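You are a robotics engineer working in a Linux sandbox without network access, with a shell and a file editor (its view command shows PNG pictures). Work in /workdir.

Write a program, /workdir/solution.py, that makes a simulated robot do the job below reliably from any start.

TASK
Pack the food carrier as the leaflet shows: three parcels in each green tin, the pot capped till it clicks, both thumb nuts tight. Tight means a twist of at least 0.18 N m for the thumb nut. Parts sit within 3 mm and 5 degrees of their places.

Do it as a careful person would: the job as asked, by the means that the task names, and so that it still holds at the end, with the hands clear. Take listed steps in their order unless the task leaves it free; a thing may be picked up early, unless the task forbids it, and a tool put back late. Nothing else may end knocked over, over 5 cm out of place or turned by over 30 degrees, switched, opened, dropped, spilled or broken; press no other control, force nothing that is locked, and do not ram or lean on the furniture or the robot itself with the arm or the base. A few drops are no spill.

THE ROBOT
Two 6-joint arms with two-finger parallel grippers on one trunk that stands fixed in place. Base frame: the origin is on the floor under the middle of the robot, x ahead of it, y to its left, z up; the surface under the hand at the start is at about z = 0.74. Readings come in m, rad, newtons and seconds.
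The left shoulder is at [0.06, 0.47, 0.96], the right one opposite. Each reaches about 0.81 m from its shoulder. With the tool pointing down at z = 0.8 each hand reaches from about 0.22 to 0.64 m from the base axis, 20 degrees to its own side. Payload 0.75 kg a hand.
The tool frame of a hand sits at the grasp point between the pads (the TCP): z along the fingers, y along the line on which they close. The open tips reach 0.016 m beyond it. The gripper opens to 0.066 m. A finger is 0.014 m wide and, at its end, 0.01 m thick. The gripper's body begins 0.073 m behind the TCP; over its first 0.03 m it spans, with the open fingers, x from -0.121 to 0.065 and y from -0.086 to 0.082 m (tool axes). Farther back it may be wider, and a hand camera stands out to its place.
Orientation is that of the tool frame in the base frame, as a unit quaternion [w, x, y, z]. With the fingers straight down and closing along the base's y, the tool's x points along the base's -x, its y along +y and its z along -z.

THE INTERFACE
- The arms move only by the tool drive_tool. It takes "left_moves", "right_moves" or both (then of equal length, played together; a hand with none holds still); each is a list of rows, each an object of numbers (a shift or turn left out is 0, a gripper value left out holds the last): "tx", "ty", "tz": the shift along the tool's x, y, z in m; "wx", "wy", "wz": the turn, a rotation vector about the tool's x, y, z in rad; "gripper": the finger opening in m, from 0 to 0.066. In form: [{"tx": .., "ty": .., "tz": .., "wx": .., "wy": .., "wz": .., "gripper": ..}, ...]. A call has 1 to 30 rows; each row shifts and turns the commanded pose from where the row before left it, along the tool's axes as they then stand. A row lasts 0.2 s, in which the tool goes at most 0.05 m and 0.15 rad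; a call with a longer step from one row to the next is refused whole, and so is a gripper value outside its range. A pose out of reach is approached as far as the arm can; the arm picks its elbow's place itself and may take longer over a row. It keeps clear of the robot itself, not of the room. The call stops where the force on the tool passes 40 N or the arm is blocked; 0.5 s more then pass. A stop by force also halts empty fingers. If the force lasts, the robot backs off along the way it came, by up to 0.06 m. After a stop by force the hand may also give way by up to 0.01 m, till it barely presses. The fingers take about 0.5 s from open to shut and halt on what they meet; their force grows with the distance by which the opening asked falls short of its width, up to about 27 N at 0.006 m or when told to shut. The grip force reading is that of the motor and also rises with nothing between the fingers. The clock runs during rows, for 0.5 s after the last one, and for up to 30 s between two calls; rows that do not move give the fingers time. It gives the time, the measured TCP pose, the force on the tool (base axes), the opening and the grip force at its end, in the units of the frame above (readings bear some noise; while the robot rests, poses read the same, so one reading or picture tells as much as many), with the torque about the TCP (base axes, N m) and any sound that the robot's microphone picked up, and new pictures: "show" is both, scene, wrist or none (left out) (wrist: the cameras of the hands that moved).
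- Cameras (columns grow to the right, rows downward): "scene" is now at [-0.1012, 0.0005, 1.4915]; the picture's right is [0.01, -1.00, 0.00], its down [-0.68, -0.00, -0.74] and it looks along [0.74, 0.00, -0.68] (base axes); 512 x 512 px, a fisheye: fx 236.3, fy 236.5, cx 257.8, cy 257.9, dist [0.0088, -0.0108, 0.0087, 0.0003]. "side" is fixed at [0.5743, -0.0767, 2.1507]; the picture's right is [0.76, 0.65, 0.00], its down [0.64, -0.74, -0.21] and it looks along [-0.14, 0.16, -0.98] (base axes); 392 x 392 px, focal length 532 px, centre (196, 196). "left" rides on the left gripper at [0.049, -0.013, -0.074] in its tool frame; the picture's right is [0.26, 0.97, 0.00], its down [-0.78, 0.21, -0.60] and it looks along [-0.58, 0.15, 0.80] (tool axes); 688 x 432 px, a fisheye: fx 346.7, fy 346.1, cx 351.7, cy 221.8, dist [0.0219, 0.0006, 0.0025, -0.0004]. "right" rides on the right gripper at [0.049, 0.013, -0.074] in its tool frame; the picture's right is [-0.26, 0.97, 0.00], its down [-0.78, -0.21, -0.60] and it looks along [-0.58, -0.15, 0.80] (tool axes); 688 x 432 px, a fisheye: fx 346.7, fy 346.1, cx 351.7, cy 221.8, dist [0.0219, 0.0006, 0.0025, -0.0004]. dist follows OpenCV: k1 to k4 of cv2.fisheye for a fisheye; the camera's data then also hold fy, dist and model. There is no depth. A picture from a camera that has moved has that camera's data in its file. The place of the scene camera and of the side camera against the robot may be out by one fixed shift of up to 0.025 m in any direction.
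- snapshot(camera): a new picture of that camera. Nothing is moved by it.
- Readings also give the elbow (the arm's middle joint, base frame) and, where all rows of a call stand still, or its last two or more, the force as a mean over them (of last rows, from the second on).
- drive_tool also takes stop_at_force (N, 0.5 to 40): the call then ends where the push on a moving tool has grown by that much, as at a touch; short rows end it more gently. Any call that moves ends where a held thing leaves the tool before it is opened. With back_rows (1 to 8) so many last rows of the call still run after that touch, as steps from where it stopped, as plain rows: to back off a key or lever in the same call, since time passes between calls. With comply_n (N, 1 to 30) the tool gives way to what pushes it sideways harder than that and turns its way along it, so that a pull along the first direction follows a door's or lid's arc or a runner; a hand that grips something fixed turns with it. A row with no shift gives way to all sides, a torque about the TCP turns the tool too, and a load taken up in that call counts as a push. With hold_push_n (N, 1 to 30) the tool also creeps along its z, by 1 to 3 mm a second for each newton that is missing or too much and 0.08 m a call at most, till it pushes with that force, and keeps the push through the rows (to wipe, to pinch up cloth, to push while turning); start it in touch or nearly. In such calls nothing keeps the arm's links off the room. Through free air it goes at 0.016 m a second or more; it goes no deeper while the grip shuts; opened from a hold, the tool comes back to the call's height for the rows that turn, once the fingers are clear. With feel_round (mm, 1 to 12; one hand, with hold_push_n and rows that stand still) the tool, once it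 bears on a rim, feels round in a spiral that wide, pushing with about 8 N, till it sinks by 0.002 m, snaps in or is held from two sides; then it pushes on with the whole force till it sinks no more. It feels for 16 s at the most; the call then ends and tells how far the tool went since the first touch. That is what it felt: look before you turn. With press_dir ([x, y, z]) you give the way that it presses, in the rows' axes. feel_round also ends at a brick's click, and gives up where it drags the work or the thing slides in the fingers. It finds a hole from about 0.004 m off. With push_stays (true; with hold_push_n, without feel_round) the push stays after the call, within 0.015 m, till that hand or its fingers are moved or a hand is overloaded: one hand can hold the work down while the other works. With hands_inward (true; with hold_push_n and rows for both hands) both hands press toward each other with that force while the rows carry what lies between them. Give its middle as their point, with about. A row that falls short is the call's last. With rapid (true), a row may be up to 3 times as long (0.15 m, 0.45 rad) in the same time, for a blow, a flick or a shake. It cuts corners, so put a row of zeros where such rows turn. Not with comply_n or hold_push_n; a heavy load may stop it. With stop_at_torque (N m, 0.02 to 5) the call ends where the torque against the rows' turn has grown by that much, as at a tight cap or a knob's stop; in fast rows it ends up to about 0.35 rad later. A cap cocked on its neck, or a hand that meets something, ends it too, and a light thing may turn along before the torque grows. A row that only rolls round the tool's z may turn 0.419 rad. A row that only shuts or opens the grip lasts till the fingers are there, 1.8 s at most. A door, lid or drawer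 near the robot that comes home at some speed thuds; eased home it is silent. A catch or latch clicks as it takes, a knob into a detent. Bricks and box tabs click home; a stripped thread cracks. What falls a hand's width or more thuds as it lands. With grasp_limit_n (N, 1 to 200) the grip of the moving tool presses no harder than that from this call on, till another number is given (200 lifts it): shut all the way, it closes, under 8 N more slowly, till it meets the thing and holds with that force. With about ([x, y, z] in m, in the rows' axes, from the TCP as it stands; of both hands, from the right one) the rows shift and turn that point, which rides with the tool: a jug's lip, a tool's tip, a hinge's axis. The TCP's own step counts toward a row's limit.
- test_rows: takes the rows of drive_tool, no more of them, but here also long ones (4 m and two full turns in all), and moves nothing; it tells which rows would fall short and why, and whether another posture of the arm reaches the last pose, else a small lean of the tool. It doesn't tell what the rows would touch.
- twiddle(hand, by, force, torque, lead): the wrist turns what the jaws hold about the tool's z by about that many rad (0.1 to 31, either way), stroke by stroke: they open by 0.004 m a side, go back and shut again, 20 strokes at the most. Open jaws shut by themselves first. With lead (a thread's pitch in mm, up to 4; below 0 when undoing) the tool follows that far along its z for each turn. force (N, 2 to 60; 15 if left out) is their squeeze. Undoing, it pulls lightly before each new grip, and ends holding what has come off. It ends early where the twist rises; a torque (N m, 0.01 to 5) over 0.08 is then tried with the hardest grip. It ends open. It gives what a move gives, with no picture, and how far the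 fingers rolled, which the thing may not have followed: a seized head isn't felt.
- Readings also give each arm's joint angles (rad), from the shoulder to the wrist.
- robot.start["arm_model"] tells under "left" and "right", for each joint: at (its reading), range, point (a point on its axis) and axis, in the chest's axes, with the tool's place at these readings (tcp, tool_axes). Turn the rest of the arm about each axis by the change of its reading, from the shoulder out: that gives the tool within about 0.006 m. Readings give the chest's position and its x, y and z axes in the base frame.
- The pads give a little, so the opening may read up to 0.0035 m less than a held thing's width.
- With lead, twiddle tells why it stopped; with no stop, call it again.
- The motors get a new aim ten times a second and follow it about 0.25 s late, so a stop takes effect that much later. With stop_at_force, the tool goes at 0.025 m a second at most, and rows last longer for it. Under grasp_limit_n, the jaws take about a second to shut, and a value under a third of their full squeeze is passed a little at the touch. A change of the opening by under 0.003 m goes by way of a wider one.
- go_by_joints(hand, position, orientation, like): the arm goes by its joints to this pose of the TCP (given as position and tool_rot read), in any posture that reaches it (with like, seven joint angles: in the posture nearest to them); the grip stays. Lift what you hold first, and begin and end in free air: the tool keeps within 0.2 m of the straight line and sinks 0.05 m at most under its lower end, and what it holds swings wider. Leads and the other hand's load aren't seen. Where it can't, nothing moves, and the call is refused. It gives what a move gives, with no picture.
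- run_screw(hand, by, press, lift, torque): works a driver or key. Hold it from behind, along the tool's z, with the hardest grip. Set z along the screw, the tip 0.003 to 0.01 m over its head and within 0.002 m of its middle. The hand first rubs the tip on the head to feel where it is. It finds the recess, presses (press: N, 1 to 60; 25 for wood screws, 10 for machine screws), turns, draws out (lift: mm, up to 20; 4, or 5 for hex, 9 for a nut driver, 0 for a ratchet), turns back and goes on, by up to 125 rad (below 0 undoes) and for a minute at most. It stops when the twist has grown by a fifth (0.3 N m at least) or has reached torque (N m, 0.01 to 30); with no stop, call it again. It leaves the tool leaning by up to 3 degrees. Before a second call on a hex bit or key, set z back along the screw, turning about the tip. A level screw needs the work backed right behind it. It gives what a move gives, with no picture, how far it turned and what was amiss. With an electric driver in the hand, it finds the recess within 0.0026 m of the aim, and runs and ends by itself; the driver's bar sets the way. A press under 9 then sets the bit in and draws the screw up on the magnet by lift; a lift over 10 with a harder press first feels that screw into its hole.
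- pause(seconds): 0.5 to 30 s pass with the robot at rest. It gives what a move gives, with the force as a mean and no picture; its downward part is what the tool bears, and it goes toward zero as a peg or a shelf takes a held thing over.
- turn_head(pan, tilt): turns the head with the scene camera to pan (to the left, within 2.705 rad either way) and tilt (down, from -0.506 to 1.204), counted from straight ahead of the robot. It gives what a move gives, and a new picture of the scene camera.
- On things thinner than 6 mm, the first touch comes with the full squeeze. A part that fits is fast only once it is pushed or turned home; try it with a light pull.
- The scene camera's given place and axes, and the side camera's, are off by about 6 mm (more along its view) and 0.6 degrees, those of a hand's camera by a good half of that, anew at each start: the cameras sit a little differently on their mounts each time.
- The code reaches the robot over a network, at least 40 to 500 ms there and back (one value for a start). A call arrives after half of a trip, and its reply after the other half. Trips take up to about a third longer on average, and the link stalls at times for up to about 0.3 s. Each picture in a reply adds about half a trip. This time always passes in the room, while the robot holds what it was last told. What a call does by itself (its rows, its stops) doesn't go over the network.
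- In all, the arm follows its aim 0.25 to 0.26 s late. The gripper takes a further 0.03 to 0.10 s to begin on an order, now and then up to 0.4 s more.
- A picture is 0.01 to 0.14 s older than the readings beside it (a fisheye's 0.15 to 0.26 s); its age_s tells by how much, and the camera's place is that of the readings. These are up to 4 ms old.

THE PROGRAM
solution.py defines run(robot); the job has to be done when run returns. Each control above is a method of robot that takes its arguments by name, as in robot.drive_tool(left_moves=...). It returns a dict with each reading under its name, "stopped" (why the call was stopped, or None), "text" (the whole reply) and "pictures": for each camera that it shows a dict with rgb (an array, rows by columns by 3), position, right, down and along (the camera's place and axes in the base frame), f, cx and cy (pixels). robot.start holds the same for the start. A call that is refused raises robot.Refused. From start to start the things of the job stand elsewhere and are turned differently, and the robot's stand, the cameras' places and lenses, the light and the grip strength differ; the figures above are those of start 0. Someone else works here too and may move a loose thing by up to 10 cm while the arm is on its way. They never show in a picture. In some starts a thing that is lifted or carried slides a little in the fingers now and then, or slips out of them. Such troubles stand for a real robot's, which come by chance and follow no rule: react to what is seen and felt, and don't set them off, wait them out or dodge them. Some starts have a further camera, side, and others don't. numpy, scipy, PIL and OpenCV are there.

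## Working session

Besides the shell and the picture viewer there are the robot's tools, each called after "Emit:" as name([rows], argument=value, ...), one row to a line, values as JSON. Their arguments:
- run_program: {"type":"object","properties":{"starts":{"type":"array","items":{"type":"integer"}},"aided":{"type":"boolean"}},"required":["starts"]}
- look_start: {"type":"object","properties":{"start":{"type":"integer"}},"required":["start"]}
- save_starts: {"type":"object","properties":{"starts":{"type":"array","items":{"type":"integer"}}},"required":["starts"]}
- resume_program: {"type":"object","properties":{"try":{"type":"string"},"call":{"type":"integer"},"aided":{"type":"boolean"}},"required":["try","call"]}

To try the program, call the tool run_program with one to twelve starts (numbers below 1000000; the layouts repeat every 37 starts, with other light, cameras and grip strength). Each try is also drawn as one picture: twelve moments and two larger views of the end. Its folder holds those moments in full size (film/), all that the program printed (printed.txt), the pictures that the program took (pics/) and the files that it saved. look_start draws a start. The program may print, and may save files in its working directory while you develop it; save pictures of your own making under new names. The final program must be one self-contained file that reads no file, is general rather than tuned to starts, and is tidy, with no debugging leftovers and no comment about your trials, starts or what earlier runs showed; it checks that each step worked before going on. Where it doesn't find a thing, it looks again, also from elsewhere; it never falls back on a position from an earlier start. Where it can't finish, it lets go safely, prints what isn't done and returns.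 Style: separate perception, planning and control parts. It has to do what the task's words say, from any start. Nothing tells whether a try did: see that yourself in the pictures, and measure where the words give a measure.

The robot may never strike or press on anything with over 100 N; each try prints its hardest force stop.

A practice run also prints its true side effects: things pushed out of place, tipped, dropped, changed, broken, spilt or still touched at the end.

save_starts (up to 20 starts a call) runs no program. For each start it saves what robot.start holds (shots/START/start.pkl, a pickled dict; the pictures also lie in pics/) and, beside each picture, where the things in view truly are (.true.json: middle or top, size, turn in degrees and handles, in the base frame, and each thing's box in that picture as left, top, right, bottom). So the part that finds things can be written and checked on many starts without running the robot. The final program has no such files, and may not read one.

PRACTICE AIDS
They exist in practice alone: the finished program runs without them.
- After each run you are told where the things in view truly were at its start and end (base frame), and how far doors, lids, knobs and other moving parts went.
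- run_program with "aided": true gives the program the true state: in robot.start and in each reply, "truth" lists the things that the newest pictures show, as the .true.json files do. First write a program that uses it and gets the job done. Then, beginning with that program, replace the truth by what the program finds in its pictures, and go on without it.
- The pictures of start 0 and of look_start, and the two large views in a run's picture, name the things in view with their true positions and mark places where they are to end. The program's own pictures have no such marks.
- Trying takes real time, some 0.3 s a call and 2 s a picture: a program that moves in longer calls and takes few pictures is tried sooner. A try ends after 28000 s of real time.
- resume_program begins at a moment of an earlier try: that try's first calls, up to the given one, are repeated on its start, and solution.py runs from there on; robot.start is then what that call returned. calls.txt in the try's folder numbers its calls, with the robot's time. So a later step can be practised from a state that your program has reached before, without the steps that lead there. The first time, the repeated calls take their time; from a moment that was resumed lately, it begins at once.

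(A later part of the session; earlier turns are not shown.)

```bash
cd /workdir && cat src/f_detect.py src/g_chart.py src/g_ground.py
```

```text
# ======================================================================================
# Perception: finding the parts
# ======================================================================================

def shades(colours):
    """Brightness, and how red against green and how yellow against blue a colour is."""
    red, green, blue = np.moveaxis(colours, -1, 0)
    bright = (red + green + blue) / 3 + 1e-3
    return bright, (red - green) / bright, ((red + green) / 2 - blue) / bright


def is_mint(bright, red, yellow):
    return (red < -0.04) & (yellow > -0.02) & (yellow < 0.25) & (bright > 0.45) & (bright < 1.3)


def is_pale_mint(bright, red, yellow):
    return (red < -0.025) & (yellow > -0.02) & (yellow < 0.2) & (bright > 1.12)


def is_golden(bright, red, yellow):
    return (yellow > 0.3) & (red > 0.0) & (red < 0.7 * yellow)


def is_brass(bright, red, yellow):
    return (yellow > np.where(bright > 1.3, 0.13, 0.4)) & (red > -0.03) & (red < 0.66 * yellow)


def is_steel(bright, red, yellow):
    return ((bright > 1.3) | (red > 0.025)) & (bright > 0.7) & (red > -0.02) & (red < 0.12) & (np.abs(yellow) < 0.16)


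def is_leaf(bright, red, yellow):
    return (yellow > 0.19) & (red < 0.03) & (red > -0.6 * yellow) & (bright > 0.17)


def is_red(bright, red, yellow):
    return (red > 0.14) & (yellow < red)


@dataclass(frozen=True)
class Kind:
    """A kind of part. From above it shows as a patch of its colour, of this half length and width, at this height."""
    name: str
    outline: object
    has_colour: object
    half_size: tuple
    level: float
    height: float
    yaw_marks: tuple = ()

    @property
    def spread(self):
        return ON_TABLE if self.yaw_marks else ON_TABLE_OR_TRAY


EARS = ('ear', 'hole')
FRAME = Kind('frame', frame_outline, is_steel, (70 * MM,), 3 * MM, 138 * MM, ('tab',))
GREEN_TIN = Kind('green tin', ribbed_tin_outline, is_mint, (63.5 * MM,), 36 * MM, 38 * MM, EARS)
SAUCE_TIN = Kind('yellow tin', tin_outline, is_golden, (63.5 * MM,), 36 * MM, 38 * MM, EARS)
LID = Kind('lid', lid_outline, is_pale_mint, (63 * MM,), 8 * MM, 44 * MM, EARS)
PARCEL = Kind('parcel', parcel_outline, is_leaf, (33 * MM, 15.5 * MM), 10 * MM, 17 * MM)
POT = Kind('pot', pot_outline, is_red, (22 * MM,), 24 * MM, 26 * MM)
CAP = Kind('cap', cap_outline, is_red, (28 * MM,), 8 * MM, 10 * MM)
NUT = Kind('thumb nut', nut_outline, is_brass, (14 * MM,), 12 * MM, 16 * MM)
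TINS = (GREEN_TIN, SAUCE_TIN)
ROUND_PARTS = (FRAME, *TINS, LID)
KINDS = ROUND_PARTS + (PARCEL, POT, CAP, NUT)

WORK_AREA = np.array([(0.12, -0.6), (0.82, 0.8)])


class PlanView:
    """A picture as a camera in the same place would take it looking straight down."""

    WIDEST, CELL = 1.5, 1 / 110

    def __init__(self, picture):
        self.eye = picture.eye[:3, 3]
        x, y = np.mgrid[-self.WIDEST:self.WIDEST:self.CELL, -self.WIDEST:self.WIDEST:self.CELL].astype(np.float32)
        self.rays = np.stack([x, y, 0 * x - 1], -1)
        colours, clear = picture.sample(picture.project(self.eye + self.rays))
        spots = self.spots(TABLE_Z)[..., :2]
        self.clear = clear & (np.hypot(x, y) < self.WIDEST) & (spots > WORK_AREA[0]).all(2) & (spots < WORK_AREA[1]).all(2)
        self.shades = shades(colours.astype(np.float32))

    def spots(self, z):
        return self.eye + self.rays * (self.eye[2] - z)

    def kernels(self, kind, z, yaw):
        """Masks for the inner margin of a kind's patch and for the band round it."""
        cell = self.CELL * (self.eye[2] - z)
        cells = int((max(kind.half_size) + 10 * MM) / cell)
        x, y = np.mgrid[-cells:cells + 1, -cells:cells + 1] * cell
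        if len(kind.half_size) == 1:
            outside = np.hypot(x, y) - kind.half_size[0]
        else:
            along, across = x * np.cos(yaw) + y * np.sin(yaw), y * np.cos(yaw) - x * np.sin(yaw)
            outside = np.maximum(np.abs(along) - kind.half_size[0], np.abs(across) - kind.half_size[1])
        masks = (outside < -1 * MM) & (outside > -15 * MM), (outside > 1 * MM) & (outside < 7 * MM)
        return [(mask / mask.sum()).astype(np.float32) for mask in masks]

    def patches(self, kind, foot=TABLE_Z, least=0.5):
        """The poses at which a patch of this kind's colour and shape shows, best first."""
        z = foot + kind.level
        coloured = kind.has_colour(*self.shades) & self.clear
        if coloured.sum() < 20:
            return []
        layers = np.array([coloured, self.clear], np.float32)
        yaws = [0.0] if len(kind.half_size) == 1 else np.arange(0, np.pi, 15 * DEG)
        scores = []
        for yaw in yaws:
            inner, band = (fftconvolve(layers, kernel[None], 'same', axes=(1, 2)) for kernel in self.kernels(kind, z, yaw))
            scores.append(inner[0] / np.maximum(inner[1], 0.6) - band[0] / np.maximum(band[1], 0.3))
        best, spots, found = np.max(scores, 0), self.spots(z), []
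        while best.max() > least and len(found) < 10:
            cell = np.unravel_index(np.argmax(best), best.shape)
            found.append(upright(*spots[cell][:2], foot, yaws[int(np.argmax([score[cell] for score in scores]))]))
            best[np.linalg.norm(spots - spots[cell], axis=2) < 1.8 * min(kind.half_size)] = 0
        return found


def detect(picture, kinds, spread=None, foot=TABLE_Z):
    """Sightings of all things of these kinds whose outline fits the picture."""
    view, found = PlanView(picture), []
    for kind in kinds:
        for guess in view.patches(kind, foot):
            sighting = Sighting(picture, Thing(kind, guess, ON_TABLE if spread is None else spread), ('rim',))
            fit([sighting], [sighting.thing], (12, 8, 5, 3) if kind.yaw_marks else (6, 4, 3))
            of_all, of_visible = sighting.support(within=1.5 if kind.yaw_marks else 2.5)
            if of_all > 0.45 and of_visible > 0.65:
                sighting.middle = picture.project(sighting.thing.position + UP * kind.level)
                found.append(sighting)
    return found


# ======================================================================================
# Perception: the survey, which calibrates the arms and lists the parts
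# ======================================================================================

def middle_of(sighting):
    return sighting.picture.on_plane(sighting.middle, TABLE_Z + sighting.thing.kind.level)


def attach(members):
    """Makes these sightings show one and the same thing, which lies where they see it."""
    first = members[0].thing
    thing = Thing(first.kind, upright(*np.mean([middle_of(m) for m in members], 0)[:2], TABLE_Z, yaw_of(first.pose)), first.kind.spread)
    for member in members:
        if abs(wrapped(yaw_of(member.thing.pose) - yaw_of(thing.pose))) > np.pi / 2:
            member.points = member.points * (-1, -1, 1)
        member.thing = thing


def best_pairing(sightings, groups):
    """Pairs new sightings with known things, by the small shift and turn of the picture that pairs the most."""
    if not sightings or not groups:
        return {}
    new, known = np.array([middle_of(s) for s in sightings]), np.array([group[0].thing.position for group in groups])
    alike = np.array([[s.thing.kind is group[0].thing.kind for group in groups] for s in sightings])
    best, pairs = 0.0, {}
    for i, j in zip(*np.nonzero(alike & (flat_distance(new[:, None], known) < 70 * MM))):
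        for yaw in np.arange(-9, 10, 3) * DEG:
            moved = (new - new[i]) @ turn(UP * yaw).T + known[j]
            gaps = np.where(alike, flat_distance(moved[:, None], known), 1.0) / (10 * MM + 0.06 * flat_distance(new, new[i]))[:, None]
            score = np.maximum(1 - gaps.min(1) ** 2, 0).sum() - flat_distance(new[i], known[j]) / (80 * MM) - abs(yaw)
            if score > best:
                best, pairs = score, {k: int(gaps[k].argmin()) for k in range(len(new)) if gaps[k].min() < 1}
    return pairs


class Survey:
    """Pictures of the untouched table. Things that show in several of them tell where the cameras truly were."""

    def __init__(self, cameras):
        self.cameras, self.pictures, self.fingers, self.groups = cameras, [], [], []

    def add(self, picture):
        self.pictures.append(picture)
        self.fingers.append(Sighting(picture))
        own = [sighting for sighting in self.fingers if sighting.picture.camera is picture.camera]
        fit(own, [picture.camera.mount], (40, 30, 20, 10, 5, 3))
        sightings = detect(picture, KINDS, ROUGHLY_ON_TABLE)
        pairs = best_pairing(sightings, self.groups)
        for k, sighting in enumerate(sightings):
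            if k in pairs:
                self.groups[pairs[k]].append(sighting)
            else:
                self.groups.append([sighting])
        self._calibrate((20, 6, 2))
        self._regroup(10 * MM)

    def _calibrate(self, tolerances):
        for group in self.groups:
            attach(group)
        shared = [group for group in self.groups if len(group) > 1 or group[0].thing.kind in ROUND_PARTS]
        sightings, free = sum(shared, []), [group[0].thing for group in shared] + self._arm_estimates()
        for tolerance in tolerances:
            adjust(sightings, free, tolerance)

    def _arm_estimates(self):
        return [estimate for camera in self.cameras for estimate in (camera.chain.offsets, camera.chain.base)]

    def _regroup(self, gate):
        groups = []
        for sighting in sum(self.groups, []):
            near = [group for group in groups if group[0].thing.kind is sighting.thing.kind
                    and flat_distance(middle_of(group[0]), middle_of(sighting)) < gate]
            if near:
                near[0].append(sighting)
            else:
                groups.append([sighting])
        self.groups = groups
        for group in groups:
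            attach(group)

    def settle(self):
        """Checks each find against all pictures, refines everything together and returns the things that hold."""
        self._calibrate((4, 2))
        judged = []
        for group in self.groups:
            thing = group[0].thing
            fit(group, [thing], (4, 3))
            sightings = [Sighting(picture, thing, ('rim',)) for picture in self.pictures if picture.looks_down_on(thing.position)]
            verdicts = [sighting.verdict() for sighting in sightings]
            judged.append((sum(verdicts), thing, [sighting for sighting, verdict in zip(sightings, verdicts) if verdict > 0]))
        things, sightings = [], []
        for votes, thing, showing in sorted(judged, key=lambda entry: -entry[0]):
            if votes > 1 and all(flat_distance(thing.position, other.position) > 0.8 * (min(thing.kind.half_size) + min(other.kind.half_size))
                                 for other in things):
                thing.votes = votes  #dev
                things.append(thing)
                sightings += showing
        free = things + self._arm_estimates() + [camera.mount for camera in self.cameras] + [picture.wobble for picture in self.pictures]
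        fit(sightings + self.fingers, free, (4, 3))
        for thing in things:
            if thing.kind.yaw_marks:
                pictures = [sighting.picture for sighting in sightings if sighting.thing is thing]
                find_yaw(thing, pictures)
                for sighting in sightings:
                    if sighting.thing is thing:
                        sighting.names = None
        fit(sightings + self.fingers, free, (4, 3))
        return things


# ======================================================================================
# Perception: the bare table, the tray and the leaflet
# ======================================================================================

class Ground:
    """Where the table is bare, and where the tray and the leaflet stand."""

    CELL = 4 * MM

    def __init__(self, pictures):
        (left, near), (right, far) = WORK_AREA
        x, y = np.mgrid[left:right:self.CELL, near:far:self.CELL]
        self.spots = np.stack([x, y, 0 * x + TABLE_Z], -1)
        bare, seen = np.zeros((2,) + x.shape)
        for picture in pictures:
            colours, clear = picture.sample(picture.project(self.spots))
            way = self.spots - picture.eye[:3, 3]
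            weight = clear * np.clip(2 + np.hypot(way[..., 0], way[..., 1]) / way[..., 2], 0, 1)
            bright, red, yellow = shades(colours)
            bare += weight * ((bright > 0.6) & (bright < min(1.25, 245 / picture.white.max())) & (np.abs(red) < 0.05) & (np.abs(yellow) < 0.08))
            seen += weight
        self.bare = bare / (seen + 0.05)
        self.leaflet = self._match(self._leaflet_pattern, np.arange(-6, 7, 2) * DEG)
        self.tray = self._match(self._tray_pattern, np.arange(0, 180, 3) * DEG)

    @staticmethod
    def _leaflet_pattern(x, y):
        beside = np.abs(y) - LEAFLET_HALF_WIDTH
        before = (x < 0) & (x > -16 * MM) & (beside < 0)
        flanks = (x > 0) & (x < 40 * MM) & (beside > 0) & (beside < 24 * MM)
        return (x > 0) & (x < 40 * MM) & (beside < 0), before / before.sum() + flanks / flanks.sum()

    @staticmethod
    def _tray_pattern(x, y):
        outside = np.maximum(np.abs(x) - TRAY_HALF_SIZE[0], np.abs(y) - TRAY_HALF_SIZE[1])
        return (outside < 0) & (outside > -20 * MM), (outside > 0) & (outside < 12 * MM)

    def _match(self, pattern, yaws):
        """The pose at which a pattern's inside is covered and its outside is bare."""
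        x, y = np.mgrid[-60:61, -60:61] * -self.CELL
        best = (-np.inf, None)
        for yaw in yaws:
            inside, outside = pattern(x * np.cos(yaw) + y * np.sin(yaw), y * np.cos(yaw) - x * np.sin(yaw))
            score = fftconvolve(self.bare, outside / outside.sum() - inside / inside.sum(), 'same')
            if score.max() > best[0]:
                best = (score.max(), upright(*self.spots.reshape(-1, 3)[score.argmax()], yaw))
        self.scores = getattr(self, 'scores', []) + [round(float(best[0]), 2)]  #dev
        return best[1]

    def behind_leaflet(self, points):
        x, y, _ = np.moveaxis(apply(inverse(self.leaflet), points), -1, 0)
        return (x > 0) & (np.abs(y) < LEAFLET_HALF_WIDTH + 0.4 * np.maximum(x - 40 * MM, 0))

    def inside_tray(self, points):
        """How far these points lie within the tray's outer edge."""
        return (TRAY_HALF_SIZE - np.abs(apply(inverse(self.tray), points)[..., :2])).min(-1)

    def level(self, points):
        return np.where(self.inside_tray(points) > 0, TRAY_FLOOR_Z, TABLE_Z)

    def free_spots(self, known, radius):
        """Spots with so much flat ground round them, once the known things are out of the way."""
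        flat = self.bare > 0.4
        for thing in known:
            flat |= flat_distance(self.spots, thing.position) < max(thing.kind.half_size) + 0.5 * min(thing.kind.height, 40 * MM) + 8 * MM
        inside = self.inside_tray(self.spots)
        flat = ((flat & (inside < -4 * MM)) | (inside > 12 * MM)) & ~self.behind_leaflet(self.spots)
        flat = cv2.medianBlur(flat.astype(np.uint8), 3)
        roomy = cv2.distanceTransform(np.pad(flat, 1), cv2.DIST_L2, 5)[1:-1, 1:-1] * self.CELL > radius
        spots = self.spots[::3, ::3][roomy[::3, ::3]]
        spots[:, 2] = self.level(spots)
        return spots
```

```bash
cd /workdir && cat src/g_track.py src/l_plan.py
```

```text
# ======================================================================================
# Perception: following the parts
# ======================================================================================

NEEDED = {FRAME: 1, GREEN_TIN: 2, SAUCE_TIN: 1, LID: 1, PARCEL: 6, POT: 1, CAP: 1, NUT: 2}


def spread_of(shift, lift, tilt, yaw):
    """How far a thing may be from where it is expected: shifts in mm, turns in degrees."""
    return np.array([shift * MM, shift * MM, lift * MM, tilt * DEG, tilt * DEG, yaw * DEG])


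def refit(picture, things, spread, pivot=None, shown=None, reaches=(12, 6, 3, 3), least=0.4, rough=()):
    """Fits things that move as one to a picture of the shown ones. If the first of those doesn't fit, nothing changes."""
    shown = shown or things
    group = Group(things, shown[0].position if pivot is None else pivot, spread)
    if rough:
        fit([Sighting(picture, shown[0], ('rim', 'rim outside'), group)], [group], rough)
    sightings = [Sighting(picture, thing, ('tip',) if thing.kind is FRAME and k else None, group) for k, thing in enumerate(shown)]
    fit(sightings, [group], reaches)
    of_all, of_visible = sightings[0].support(within=max(2.5, picture.size_of(1.2 * MM, shown[0].position)))
    note_fit(*sightings)  #dev
    note('  fit', shown[0].kind.name, md(group.error()), 'support', of_all, of_visible)  #dev
    if of_all > least and of_visible > 0.5:
        return True
    group.move(difference(group.expected, group.pose))
    return False


class Scene:
    """What is known of the table: the ground, the loose parts, and the carrier, which is the frame with all that is packed."""

    def __init__(self):
        self.ground, self.loose, self.carrier = None, [], []

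    @property
    def things(self):
        return self.loose + self.carrier

    @property
    def frame(self):
        return self.carrier[0]

    @property
    def tiers(self):
        return [thing for thing in self.carrier if thing.kind in ROUND_PARTS]

    @property
    def next_tier_height(self):
        return FIRST_TIER_Z + TIER_HEIGHT * (len(self.tiers) - 1)

    def chart(self, survey):
        things = survey.settle()
        self.ground = Ground(survey.pictures)
        note('found', [(t.kind.name, t.votes) for t in things])  #dev
        for kind, count in NEEDED.items():
            self.loose += [thing for thing in things if thing.kind is kind and not self.ground.behind_leaflet(thing.position)][:count]
        for thing in self.loose:
            if thing.kind not in ROUND_PARTS:
                thing.pose = at_height(thing.pose, self.ground.level(thing.position))

    def pack(self, thing):
        self.loose.remove(thing)
        self.carrier.append(thing)

    def level(self, kind, point):
        """The height at which a thing of this kind would lie at this spot."""
        if kind in ROUND_PARTS:
            on_rods = self.carrier and flat_distance(point, self.frame.position) < 20 * MM
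            return TABLE_Z + (self.next_tier_height if on_rods else 0)
        floors = [thing.position[2] + (S.lid_top_z if thing.kind is LID else TIN_FLOOR_Z) for thing in self.things
                  if thing.kind in ROUND_PARTS and flat_distance(point, thing.position) < S.bead_r]
        return max([float(self.ground.level(point)), *floors])

    def discover(self, picture, kind, near):
        """Adds the unknown thing of this kind that the picture shows nearest to a point, and returns it or None."""
        found = []
        for foot in {TABLE_Z, self.level(kind, near)}:
            for sighting in detect(picture, [kind], ROUGHLY_ON_TABLE, foot):
                spot = picture.on_plane(sighting.middle, sighting.thing.position[2] + kind.level)
                level = self.level(kind, spot)
                spot = picture.on_plane(sighting.middle, level + kind.level)
                thing = Thing(kind, upright(*spot[:2], level, yaw_of(sighting.thing.pose)))
                known = any(other.kind is kind and np.linalg.norm(other.position - thing.position) < 15 * MM for other in self.things)
                if not known and not self.ground.behind_leaflet(spot):
                    found.append(thing)
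        for thing in sorted(found, key=lambda thing: flat_distance(thing.position, near)):
            if kind.yaw_marks:
                find_yaw(thing, [picture])
            if refit(picture, [thing], spread_of(3, 0.5, 0.2, 5), reaches=(6, 3, 3)):
                self.loose.append(thing)
                return thing
        return None

    def follow_carrier(self, picture):
        """Whether the picture shows the carrier from above. Its pose is brought up to date."""
        covers = [thing for thing in self.loose if thing.kind in ROUND_PARTS and flat_distance(thing.position, self.frame.position) < 20 * MM]
        things, tiers = self.carrier + covers, self.tiers + covers
        top, shown = tiers[-1], tiers[-1:] + tiers[:-1][:1]
        if refit(picture, things, spread_of(3, 0.1, 0.02, 2), shown=shown):
            return True
        for sighting in detect(picture, [top.kind], foot=top.position[2]):
            if flat_distance(sighting.thing.position, top.position) < 0.12:
                find_yaw(sighting.thing, [picture])
                turned = wrapped(yaw_of(sighting.thing.pose) - yaw_of(top.pose), np.pi)
                Group(things, top.position, None).move(np.r_[(sighting.thing.position - top.position)[:2], 0, 0, 0, turned])
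                return refit(picture, things, spread_of(3, 0.1, 0.02, 2), shown=shown)
        return False

    def follow_rods(self, picture):
        """Corrects the carrier's pose by the tips of its rods alone."""
        group = Group(self.carrier, self.frame.position, spread_of(1, 0.1, 0.01, 0.7))
        sighting = Sighting(picture, self.frame, ('tip',), group)
        fit([sighting], [group], (4, 3, 3))
        note_fit(sighting)  #dev
        note('  rods', md(group.error()), sighting.support('tip'))  #dev


# ======================================================================================
# Planning: grips, views and relays
# ======================================================================================

ANY_YAW = tuple(np.arange(0, 360, 15) * DEG)
BOTH_WAYS = (0.0, np.pi)
FINGERTIP_Z, PAD_X = 16 * MM, 3.5 * MM


@dataclass(frozen=True)
class Handling:
    """How a kind of part is gripped. A hold is (x, y, yaw, cost); the turns are those that leave the part the same."""
    holds: tuple
    turns: tuple
    tips: float
    opening: float
    widths: tuple
    force: float
    easy_pitch: float = 30 * DEG
    rolls: tuple = (0.0,)
    pad_x: float = PAD_X


def wall_holds(angles):
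    """On a tin's wall at these angles from the ear behind the hand, with the tool's y toward the tin's middle."""
    return tuple((*heading(ear + angle * DEG)[:2] * 64.5 * MM, ear + (angle + 90) * DEG, ((angle - 90) / 45) ** 2)
                 for angle in angles for ear in BOTH_WAYS)


def middle_holds(yaws, offsets=(0.0,)):
    return tuple((x, 0.0, yaw, (x / (14 * MM)) ** 2) for yaw in yaws for x in offsets)


TIN_HANDLING = Handling(wall_holds(range(35, 120, 10)), BOTH_WAYS, 13 * MM, 28 * MM, (1.5 * MM, 7 * MM), 200, 15 * DEG)
HANDLING = {
    GREEN_TIN: TIN_HANDLING,
    SAUCE_TIN: TIN_HANDLING,
    LID: Handling(middle_holds(BOTH_WAYS), BOTH_WAYS, 29 * MM, 34 * MM, (4 * MM, 18 * MM), 200, 25 * DEG, tuple(np.arange(-30, 31, 10) * DEG)),
    PARCEL: Handling(middle_holds(BOTH_WAYS, np.arange(-15, 16, 5) * MM), BOTH_WAYS, 6 * MM, 42 * MM, (20 * MM, 33 * MM), 15, 30 * DEG, (-12 * DEG, 0.0, 12 * DEG)),
    POT: Handling(middle_holds(ANY_YAW), ANY_YAW, 11 * MM, 64 * MM, (38 * MM, 51 * MM), 15, 20 * DEG),
    CAP: Handling(middle_holds(ANY_YAW), ANY_YAW, 1.2 * MM, 66 * MM, (49 * MM, 58 * MM), 200, 15 * DEG),
    NUT: Handling(middle_holds(ANY_YAW), ANY_YAW, 6 * MM, 42 * MM, (20 * MM, 28 * MM), 20, pad_x=1 * MM),
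}


@functools.cache
def grips_of(kind):
    """The tool's poses on a part, in the part's axes, and the cost of each."""
    way, grips, costs = HANDLING[kind], [], []
    tips = np.array(list(itertools.product((-2 * MM, 9 * MM), (-way.opening / 2, way.opening / 2), [FINGERTIP_Z])))
    for (x, y, yaw, cost), pitch, roll in itertools.product(way.holds, np.arange(-35, 51, 5) * DEG, way.rolls):
        tool = pose(rotation=turn(heading(yaw) * roll)) @ tool_down((0, 0, 0), yaw, pitch)
        pad, heights = apply(tool, (way.pad_x, 0, FINGERTIP_Z - 4 * MM)), apply(tool, tips)[:, 2]
        grips.append(shifted(tool, (x - pad[0], y - pad[1], max(way.tips - heights.mean(), min(way.tips, 2.5 * MM) - heights.min()))))
        costs.append(cost + (pitch / way.easy_pitch) ** 2 + (roll / (15 * DEG)) ** 2 + 2 * abs(roll) * (kind is PARCEL) / (12 * DEG))
    return np.array(grips), np.array(costs)


@dataclass
class Transfer:
    """Which arm takes a thing with which grip, and where the thing is to go."""
    cost: float
    arm: str
    grip: np.ndarray
    goal: np.ndarray
    is_relay: bool = False


class Planner:
    """Chooses grips, spots to pass things on, and camera poses."""

    RELAY_COST = 3.0

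    def __init__(self, cameras):
        self.cameras = cameras
        self.reaches = {name: Reach(camera.chain) for name, camera in cameras.items()}

    def hidden_ear(self, grips):
        """For each grip on a tin, by how many pixels the ear behind the hand lies outside the left camera's picture."""
        camera = self.cameras['left']
        ears = np.array([apply(inverse(grip @ camera.mount.pose), (np.sign(grip[0, 0]) * S.rod_x, 0, S.ear_z)) for grip in grips])
        pixels = camera.lens.pixels(ears)
        return np.maximum(20 - pixels, pixels + 20 - camera.lens.size).max(1).clip(0)

    def strain(self, name, tools):
        """The strain at these poses and a little above them."""
        reach = self.reaches[name]
        return np.maximum(reach.strain(tools), reach.strain(tools + pose(UP * 60 * MM) - np.eye(4)))

    def with_crowding(self, name, tools, costs, room, opening, most=150):
        """Adds a cost for coming near obstacles to the cheapest poses, and rules out all others."""
        total, order = np.full(len(tools), np.inf), np.argsort(costs)
        order = order[np.isfinite(costs[order])]
        for first in range(0, min(len(order), 1800), most):
            chosen = order[first:first + most]
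            if costs[chosen[0]] > total.min() + 2:
                break
            gaps = room.gaps(points_of(self.reaches[name], tools[chosen], hand_points(name, opening)))
            total[chosen] = costs[chosen] + np.where(gaps > 0, 8 * np.exp(-gaps / (4 * MM)), 20 - gaps / MM)
        return total

    def placings(self, kind, goals, room, opening, steepest):
        """For each grip of the left hand, the cost of the best way to put a part at one of these goals, and that goal."""
        grips, costs = grips_of(kind)
        tools = goals[:, None] @ grips
        if kind in TINS:
            costs = costs + (self.hidden_ear(grips) / (60 if kind is GREEN_TIN else 4)) ** 2
        costs = np.where(np.arccos(-grips[:, 2, 2].clip(-1, 1)) < steepest, costs, np.inf) + self.strain('left', tools)
        best = np.argsort(costs, 0)[:3]
        picks = np.arange(len(grips))
        totals = self.with_crowding('left', tools[best, picks].reshape(-1, 4, 4), costs[best, picks].ravel(), room, opening, 600).reshape(best.shape)
        return totals.min(0), goals[best[totals.argmin(0), picks]]

    def transfers(self, thing, placings, room, spots):
        """Ways to bring a thing to its goal or nearer to it, the best first."""
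        way, (grips, costs), (placing_costs, goals) = HANDLING[thing.kind], grips_of(thing.kind), placings
        tools = thing.pose @ grips
        direct = self.with_crowding('left', tools, self.strain('left', tools) + placing_costs, room, way.opening)
        found = [Transfer(direct[k], 'left', grips[k], goals[k]) for k in np.argsort(direct)[:12]]
        if direct.min() > self.RELAY_COST + placing_costs.min():
            rests, onward = self.rests(thing, spots, placing_costs)
            for name in self.reaches:
                picks = self.with_crowding(name, tools, self.strain(name, tools) + costs, room, way.opening)
                chosen = np.argsort(picks)[:80]
                pairs = (rests[:, None] @ grips[chosen]).reshape(-1, 4, 4)
                totals = self.strain(name, pairs) + (onward[:, None] + picks[chosen] + self.RELAY_COST).ravel()
                totals = self.with_crowding(name, pairs, totals, room, way.opening, 300)
                found += [Transfer(totals[k], name, grips[chosen[k % len(chosen)]], rests[k // len(chosen)], True) for k in np.argsort(totals)[:240:24]]
        return sorted((transfer for transfer in found if np.isfinite(transfer.cost)), key=lambda transfer: transfer.cost)

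    def rests(self, thing, spots, placing_costs):
        """Poses in which a thing could wait for the left hand, and what it would cost from each."""
        left = self.reaches['left'].shoulder
        spots = spots[flat_distance(spots, left) < flat_distance(thing.position, left) + 20 * MM]
        spots = spots[np.argsort(flat_distance(spots, thing.position) + 8 * np.maximum(flat_distance(spots, left) - 0.52, 0))]
        spots = np.vstack([spots[:60:3], spots[np.argsort(flat_distance(spots, thing.position) + flat_distance(spots, self.reaches['right'].shoulder)
                                                          + 2.5 * flat_distance(spots, left).clip(0.52))][:120:4]])
        rests = np.array([upright(*spot, yaw_of(thing.pose) + yaw) for spot in spots for yaw in np.arange(0, 360, 30) * DEG]).reshape(-1, 4, 4)
        usable = np.argsort(placing_costs)[:60]
        onward = (self.strain('left', rests[:, None] @ grips_of(thing.kind)[0][usable]) + placing_costs[usable]).min(1)
        return rests, np.minimum(onward, placing_costs.min() + 8 + 60 * (flat_distance(rests[:, :3, 3], left) - 0.5).clip(0))

    def resting_place(self, name, thing, grip, room, spots):
        """Where a held thing can be set down, or None."""
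        spots = spots[np.argsort(flat_distance(spots, thing.position))][:300:3]
        rests = np.array([upright(*spot, yaw) for spot in spots for yaw in ANY_YAW[::2]]).reshape(-1, 4, 4)
        costs = self.strain(name, rests @ grip) + flat_distance(rests[:, :3, 3], thing.position) / 0.1
        costs = self.with_crowding(name, rests @ grip, costs, room, HANDLING[thing.kind].opening)
        return rests[costs.argmin()] if np.isfinite(costs).any() else None

    def view(self, name, room, point, distance, yaw, aside=18 * DEG):
        """The pose from which a hand's camera sees a point best, from this distance and about along this yaw."""
        sight = self.cameras[name].mount.pose[:3, 3] * (1, 0.5, 1) + distance * np.array([-np.sin(aside), 0, np.cos(aside)])
        angles = np.array(list(itertools.product(np.arange(-180, 180, 15), np.arange(-15, 51, 5)))) * DEG
        tools = np.array([tool_down(point, yaw + swing, pitch) @ pose(-sight) for swing, pitch in angles])
        costs = self.reaches[name].strain(tools) + (angles[:, 0] / (50 * DEG)) ** 2 + (angles[:, 1] / (20 * DEG) + 0.5) ** 2
        gaps = room.gaps(points_of(self.reaches[name], tools, hand_points(name, WIDEST_OPENING)))
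        costs += np.where(gaps > 15 * MM, 0, np.inf)
        return tools[costs.argmin()] if np.isfinite(costs.min()) else None
```

```bash
cd /workdir && cat src/l_room.py src/m_arm.py
```

```text
# ======================================================================================
# Planning: what an arm reaches, and what it has to keep clear of
# ======================================================================================

class Reach:
    """Which tool poses suit an arm. Its methods take stacks of poses."""

    def __init__(self, chain):
        self.chain = chain
        shoulder, elbow, wrist = chain.points[[1, 2, 4]]
        self.upper, self.fore, self.hand = np.linalg.norm([elbow - shoulder, wrist - elbow, chain.tool[:3, 3] - wrist], axis=1)
        self.longest = 0.977 * (self.upper + self.fore)

    @property
    def shoulder(self):
        return self.chain.base.pose[:3, 3]

    def outward(self, point):
        return np.arctan2(*(point - self.shoulder)[1::-1])

    def wrists(self, tools):
        """Where the wrist is, seen from the shoulder."""
        return tools[..., :3, 3] - self.hand * tools[..., :3, 2] - self.shoulder

    def forearms(self, tools):
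        wrists = self.wrists(tools)
        span = np.linalg.norm(wrists, axis=-1, keepdims=True)
        dip = np.arccos(np.clip((span ** 2 + self.fore ** 2 - self.upper ** 2) / (2 * span * self.fore), -1, 1)) - np.arcsin(wrists[..., 2:] / span)
        return unit(wrists * (1, 1, 0)) * np.cos(dip) - UP * np.sin(dip)

    def wrist_angles(self, tools):
        """The forearm's roll, the wrist's bend and the hand's twist."""
        forearms, fingers, closing = self.forearms(tools), tools[..., :3, 2], tools[..., :3, 1]
        hinge = unit(np.cross(forearms, fingers))
        roll, bend = np.arccos(np.clip([dot(hinge, unit(np.cross(UP, forearms))), dot(forearms, fingers)], -1, 1))
        return roll, bend, np.arctan2(dot(np.cross(closing, hinge), fingers), dot(closing, hinge))

    def strain(self, tools):
        """A cost that rises toward each of the arm's limits and is infinite beyond them."""
        wrists, (roll, bend, twist) = self.wrists(tools), self.wrist_angles(tools)
        ranges = [(np.linalg.norm(wrists, axis=-1), 0.5, self.longest), (flat_distance(wrists, 0), 0.34, 0.19), (roll, 0, 75 * DEG),
                  (bend, 45 * DEG, 14 * DEG), (bend, 95 * DEG, 116 * DEG), (np.abs(twist), 90 * DEG, 160 * DEG)]
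        shares = np.maximum([(value - easy) / (limit - easy) for value, easy, limit in ranges], 0)
        return np.where(shares.max(0) < 1, 2 * (shares ** 4).sum(0), np.inf)

    def bearings(self, tool):
        """The wrist's bearing from the shoulder, and the hand's yaw counted so that it never winds past the wrist's stops."""
        x, y, _ = self.wrists(tool)
        rough = np.arctan2(y, x) + self.wrist_angles(tool)[2]
        return np.arctan2(y, x), rough + wrapped(np.arctan2(-tool[0, 1], tool[1, 1]) - rough)

    def sweep(self, start, goal):
        """Poses from one to the other, on an arc round the shoulder and at the start's height."""
        (bearing, yaw), (last_bearing, last_yaw) = self.bearings(start), self.bearings(goal)
        radius, last_radius = flat_distance(self.wrists(np.array([start, goal])), 0)
        rest = rotvec_of(turn(UP * (yaw - last_yaw)) @ goal[:3, :3] @ start[:3, :3].T)
        count = 2 + int(max(flat_distance(start[:3, 3], goal[:3, 3]) / 0.015, abs(last_yaw - yaw) / 0.1, np.linalg.norm(rest) / 0.1))
        tools = []
        for share in np.linspace(0, 1, count):
            rotation = turn(UP * (last_yaw - yaw) * share) @ turn(rest * share) @ start[:3, :3]
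            wrist = self.shoulder + heading(bearing + (last_bearing - bearing) * share) * (radius + (last_radius - radius) * share)
            tools.append(at_height(pose(wrist + self.hand * rotation[:, 2], rotation), start[2, 3]))
        return np.array(tools)

    def drawn_in(self, tools):
        """These poses, each drawn toward the shoulder as far as is needed to reach it."""
        wrists, tools = self.wrists(tools), tools.copy()
        beyond = flat_distance(wrists, 0) - np.sqrt((self.longest + 3 * MM) ** 2 - wrists[:, 2] ** 2)
        tools[:, :3, 3] -= unit(wrists * (1, 1, 0)) * np.maximum(beyond, 0)[:, None]
        return tools


def slab(z, x_from, x_to, y_from, y_to):
    """Points that fill a level rectangle; it is given in mm."""
    x, y = (np.linspace(a, b, 1 + int(np.ceil(abs(b - a) / 7))) for a, b in ((x_from, x_to), (y_from, y_to)))
    return np.array(list(itertools.product(x, y, [z]))) * MM


@functools.cache
def hand_points(name, opening):
    """Points on those faces of a hand that can meet something below it, in the tool's axes."""
    sections = [(16, -3, 10, 10), (6, -5, 11, 10), (-6, -9, 13, 11), (-20, -14, 17, 17), (-40, -24, 26, 24), (-60, -30, 30, 28)]
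    finger = np.vstack([slab(z, a, b, 0, thickness) for z, a, b, thickness in sections]) + (0, opening / 2, 0)
    lens = -13 if name == 'left' else 13
    rail = [slab(-73, -24, 24, -84, 84), slab(-98, -38, -30, -84, 84), slab(-98, 30, 38, -84, 84)]
    camera = [slab(-68, 42, 65, lens - 14, lens + 14), slab(-85, 30, 65, lens - 20, lens + 20), slab(-120, 45, 65, -35, 35)]
    box = [slab(-90, -105, -95, -25, 25), slab(-96, -88, -88, -25, 25), slab(-100, -81, -74, -25, 25), slab(-106, -67, -45, -25, 25), slab(-108, -120, -112, -25, 25)]
    return np.vstack([finger, finger * (1, -1, 1), *rail, *camera, *box])


@dataclass(frozen=True)
class Solid:
    """An upright box with round edges, or a ring, as a part of a thing."""
    radius: float
    top: float
    x: float = 0.0
    y: float = 0.0
    half_x: float = 0.0
    half_y: float = 0.0
    hollow: float = -1.0

    def gaps(self, points):
        x, y, z = points.T
        along, across = np.maximum(np.abs(x - self.x) - self.half_x, 0), np.maximum(np.abs(y - self.y) - self.half_y, 0)
        distance = np.sqrt(along ** 2 + across ** 2)
        return np.maximum(np.maximum(distance - self.radius, self.hollow - distance), z - self.top)


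def at_both_rods(radius, top):
    return [Solid(radius, top, side * S.rod_x) for side in (-1, 1)]


TIN_SOLIDS = [Solid(67 * MM, 38 * MM), *at_both_rods(S.ear_r, S.ear_z)]
TIN_FROM_INSIDE = [Solid(85 * MM, 38 * MM, hollow=66 * MM)]
SOLIDS = {
    FRAME: [Solid(S.plate_r, S.plate_z), *at_both_rods(13 * MM, S.plate_z), *at_both_rods(5 * MM, S.rod_z)],
    GREEN_TIN: TIN_SOLIDS,
    SAUCE_TIN: TIN_SOLIDS,
    LID: [Solid(67 * MM, 14 * MM), Solid(7 * MM, 44 * MM, half_x=36 * MM), *at_both_rods(S.ear_r, S.lid_ear_z)],
    PARCEL: [Solid(2 * MM, 17 * MM, half_x=31 * MM, half_y=12.5 * MM)],
    POT: [Solid(S.pot_r, 26 * MM)],
    CAP: [Solid(S.cap_r, 10 * MM)],
    NUT: [Solid(S.nut_r, 16 * MM)],
}


@functools.cache
def foot_points(kind):
    """Points that fill a part's underside."""
    grid = slab(0, -88, 88, -66, 66) if kind in ROUND_PARTS else slab(0, -33, 33, -33, 33)
    return grid[np.min([solid.gaps(grid) for solid in SOLIDS[kind]], 0) < 4 * MM]


class Room:
    """The obstacles on the table, for a hand that works at the focus."""

    AMPLE = 27 * MM

    def __init__(self, ground, things, focus=None):
        self.leaflet, self.bodies = ground and ground.leaflet, []
        for thing in things:
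            inside = focus is not None and thing.kind in TINS and flat_distance(focus, thing.position) < 55 * MM
            self.bodies.append((thing.pose, TIN_FROM_INSIDE if inside else SOLIDS[thing.kind]))
        if ground:
            (x, y), top = TRAY_HALF_SIZE - 3 * MM, TRAY_RIM_Z - TABLE_Z
            self.bodies.append((ground.tray, [rim for side in (-1, 1) for rim in (
                Solid(3 * MM, top, x=side * x, half_y=y), Solid(3 * MM, top, y=side * y, half_x=x))]))

    def gaps(self, points):
        """How far each row of points stays from all obstacles."""
        flat = points.reshape(-1, 3)
        (x, y, z), gaps = flat.T.astype(np.float32), np.full(len(flat), self.AMPLE)
        for placed, solids in self.bodies:
            extent = max(np.hypot(abs(s.x) + s.half_x, abs(s.y) + s.half_y) + s.radius for s in solids) + self.AMPLE
            near = np.flatnonzero(z < float(placed[2, 3] + max(s.top for s in solids) + self.AMPLE))
            near = near[(x[near] - placed[0, 3]) ** 2 + (y[near] - placed[1, 3]) ** 2 < extent ** 2]
            local = apply(inverse(placed), flat[near])
            gaps[near] = np.min([gaps[near]] + [solid.gaps(local) for solid in solids], 0)
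        gaps = np.minimum(gaps, np.maximum(x - PLATFORM_FRONT_X, z - PLATFORM_TOP_Z))
        if self.leaflet is not None:
            x, y, z = apply(inverse(self.leaflet), flat).T
            sides = z * np.sin(LEAFLET_LEAN) - x * np.cos(LEAFLET_LEAN), np.abs(y) - LEAFLET_HALF_WIDTH, z - LEAFLET_HEIGHT
            gaps = np.minimum(gaps, np.max(sides, 0))
        return gaps.reshape(points.shape[:-1]).min(-1)


def points_of(reach, tools, body):
    """Where the points of a body that rides on the tool are at each of these poses, with those of the forearm's underside."""
    forearms = reach.forearms(tools)[:, None]
    side = unit(np.cross(UP, forearms))
    axis = reach.shoulder + reach.wrists(tools)[:, None] - forearms * np.linspace(0, 0.2, 11)[:, None]
    forearm = [axis + np.cross(side, forearms) * 35 * MM + side * offset for offset in (-25 * MM, 0, 25 * MM)]
    return np.concatenate([body @ np.swapaxes(tools[:, :3, :3], 1, 2) + tools[:, None, :3, 3], *forearm], 1)


def route(reach, room, body, start, goal, margin=25 * MM):
    """The legs from one pose to another: up, across no higher than is needed, and down."""
    tools = reach.sweep(start, goal)
    heights = np.full(len(tools), min(start[2, 3], goal[2, 3]))
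    heights[[0, -1]] = start[2, 3], goal[2, 3] + 12 * MM
    for _ in range(30):
        tools[:, 2, 3] = heights
        short = room.gaps(points_of(reach, reach.drawn_in(tools), body)) < margin
        if not short.any():
            break
        heights += short * 10 * MM
    heights = np.minimum(np.maximum.accumulate(heights), np.maximum.accumulate(heights[::-1])[::-1])
    ahead = np.abs(np.arange(len(tools))[:, None] - np.arange(len(tools)))
    tools[:, 2, 3] = (heights - 15 * MM * np.maximum(ahead - 2, 0)).max(1)
    tools = reach.drawn_in(tools)
    return [[tools[0]], list(tools[1:]), [goal]]


# ======================================================================================
# Control: moving an arm
# ======================================================================================

class Trouble(Exception):
    """A step did not go as planned."""


class Missing(Exception):
    """A part is nowhere to be seen."""


class Arm:
    """Moves one arm along true poses of its tool, and keeps what it last reported."""

    ROW_KEYS = ('tx', 'ty', 'tz', 'wx', 'wy', 'wz')
    ROW_SHIFT, ROW_TURN, MOST_ROWS = 28 * MM, 0.09, 30
    EASING = (0.57, 0.86, 1.0)

    def __init__(self, robot, name):
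        start = robot.start
        self.robot, self.name = robot, name
        chest = pose(start['chest position'], Rotation.from_matrix(np.array(start['chest axes']).T).as_matrix())
        self.chain = Chain(start['arm_model'][name], chest)
        self._read(start)
        self.camera = HandCamera(self.chain, start['pictures'][name], self.joints)
        self.aim, self.lead = self.joints, np.zeros(6)

    def _read(self, reply):
        joints = np.array(reply[f'{self.name}_joint angles'])[self.chain.used]
        tool, jacobian = self.chain.forward(joints)
        self.joints = joints + np.linalg.pinv(jacobian[:3]) @ (reply[f'{self.name}_position'] - tool[:3, 3])
        self.opening, self.squeeze = reply[f'{self.name}_grip_width'], reply[f'{self.name}_finger_force']
        self.text = reply.get('text', '')
        self.stopped = reply.get('stopped') or ('fell short' if 'hand out of reach' in self.text else None)
        self.twist = -dot(np.array(reply[f'{self.name}_wrist_torque']), tool[:3, 2])
        self.force = np.array(reply[f'{self.name}_force'])  #dev

    @property
    def pose(self):
        return self.chain.true_forward(self.joints)[0]

    @property
    def aimed(self):
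        return self.chain.true_forward(self.aim)[0]

    def rebase(self):
        """From now on, moves are counted from where the tool has got to."""
        self.aim = self.joints

    def _span(self, step):
        """How many rows a step takes at the full pace."""
        return max(np.linalg.norm(step[:3]) / self.ROW_SHIFT, np.linalg.norm(step[3:]) / self.ROW_TURN, 1e-6)

    def _spaced(self, leg, pace):
        """The poses of a leg, one a row, with a gentle start and stop."""
        steps = [difference(b, a) for a, b in zip(leg, leg[1:])]
        way = np.r_[0, np.cumsum([self._span(step) for step in steps])]
        shares = np.linspace(0, 1, int(np.ceil(way[-1] / pace)) + 1)[1:]
        places = np.interp(way[-1] * shares * (0.3 + 0.7 * shares * (3 - 2 * shares)), way, np.arange(len(leg)))
        return [nudged(leg[k], steps[k] * (place - k)) for place in places for k in [min(int(place), len(steps) - 1)]]

    def _command(self, joints, lead):
        """The pose to ask for. Friction makes each joint trail, the shoulder more the farther the arm reaches."""
        reach = flat_distance(self.chain.forward(joints)[0][:3, 3], self.chain.shoulder)
        return self.chain.forward(joints + lead * np.array([0.1, 0.1 + 1.35 * reach, 0.4, 0.08, 0.2, 0.12]) * DEG)[0]

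    def _commands(self, legs, pace):
        """The poses to ask for along these legs, each a list of poses, and the aim and lead that they leave."""
        aim, lead, tool = self.aim, self.lead, self.aimed
        commands = [self._command(aim, lead)]
        for leg in legs:
            for tool in self._spaced([tool, *leg], pace):
                joints = self.chain.solve(tool, aim)
                if joints is None or np.abs(joints - aim).max() > 0.45:
                    raise Trouble(f'the {self.name} arm has no smooth way there')
                aim, lead = joints, np.clip(lead + (joints - aim) / (0.05 * DEG), -1, 1)
                last = commands[-1]
                step = difference(self._command(aim, lead), last)
                count = int(np.ceil(self._span(step) / (1.4 * pace)))
                commands += [nudged(last, step * share) for share in np.linspace(0, 1, count + 1)[1:]]
        step = difference(commands[-1], commands[-2])
        commands[-1:] = [nudged(commands[-2], step * share) for share in self.EASING]
        return commands, aim, lead

    def _rows(self, commands):
        steps = [inverse(a) @ b for a, b in zip(commands, commands[1:])]
        return [dict(zip(self.ROW_KEYS, map(float, np.r_[step[:3, 3], rotvec_of(step)]))) for step in steps]

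    def reaches(self, *legs):
        """Whether the robot says that it can follow these legs."""
        try:
            commands = self._commands(legs, 1.0)[0]
        except Trouble:
            return False
        picks = np.unique(np.rint(np.linspace(0, len(commands) - 1, self.MOST_ROWS + 1)).astype(int))
        reply = self.robot.test_rows(**{f'{self.name}_moves': self._rows([commands[k] for k in picks])})
        note('test', reply['text'][:300] if 'every row is in reach' not in reply['text'] else 'ok')  #dev
        return 'every row is in reach' in reply['text']

    def _drive(self, rows, **options):
        for first in range(0, len(rows), self.MOST_ROWS):
            self._read(self.robot.drive_tool(**{f'{self.name}_moves': rows[first:first + self.MOST_ROWS]}, **options))
            note_move(self)  #dev
            if self.stopped:
                self.rebase()
                break

    def follow(self, *legs, pace=1.0, opening=None, **options):
        commands, self.aim, self.lead = self._commands(legs, pace)
        rows = self._rows(commands)
        if opening is not None:
            rows[0]['gripper'] = opening
        self._drive(rows + [{}], **options)

    def move(self, *goals, **options):
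        self.follow(*([goal] for goal in goals), **options)

    def trim(self, shift):
        """Shifts the pose that is asked for, with no regard to friction."""
        self._drive([dict(zip(self.ROW_KEYS, map(float, shift @ self.pose[:3, :3])))])

    def roll_to(self, angle, step=0.4, **options):
        """Turns the last joint alone."""
        count = int(np.ceil(abs(self.aim[5] - angle) / step))
        rows = [{'wz': float(self.aim[5] - angle) / count} for _ in range(count)]
        self.aim = np.r_[self.aim[:5], angle]
        self._drive(rows + [{}], **options)

    def hold_still(self):
        """Takes new readings at rest, and counts further moves from there."""
        self._drive([{}])
        self.rebase()

    def grip(self, opening, **options):
        self._drive([{'gripper': opening}, {}], **options)

    def look(self):
        rgb = self.robot.snapshot(camera=self.name)['pictures'][self.name]['rgb']
        picture = Picture(self.camera, rgb, self.joints, self.opening)
        note_picture(picture)  #dev
        return picture
```

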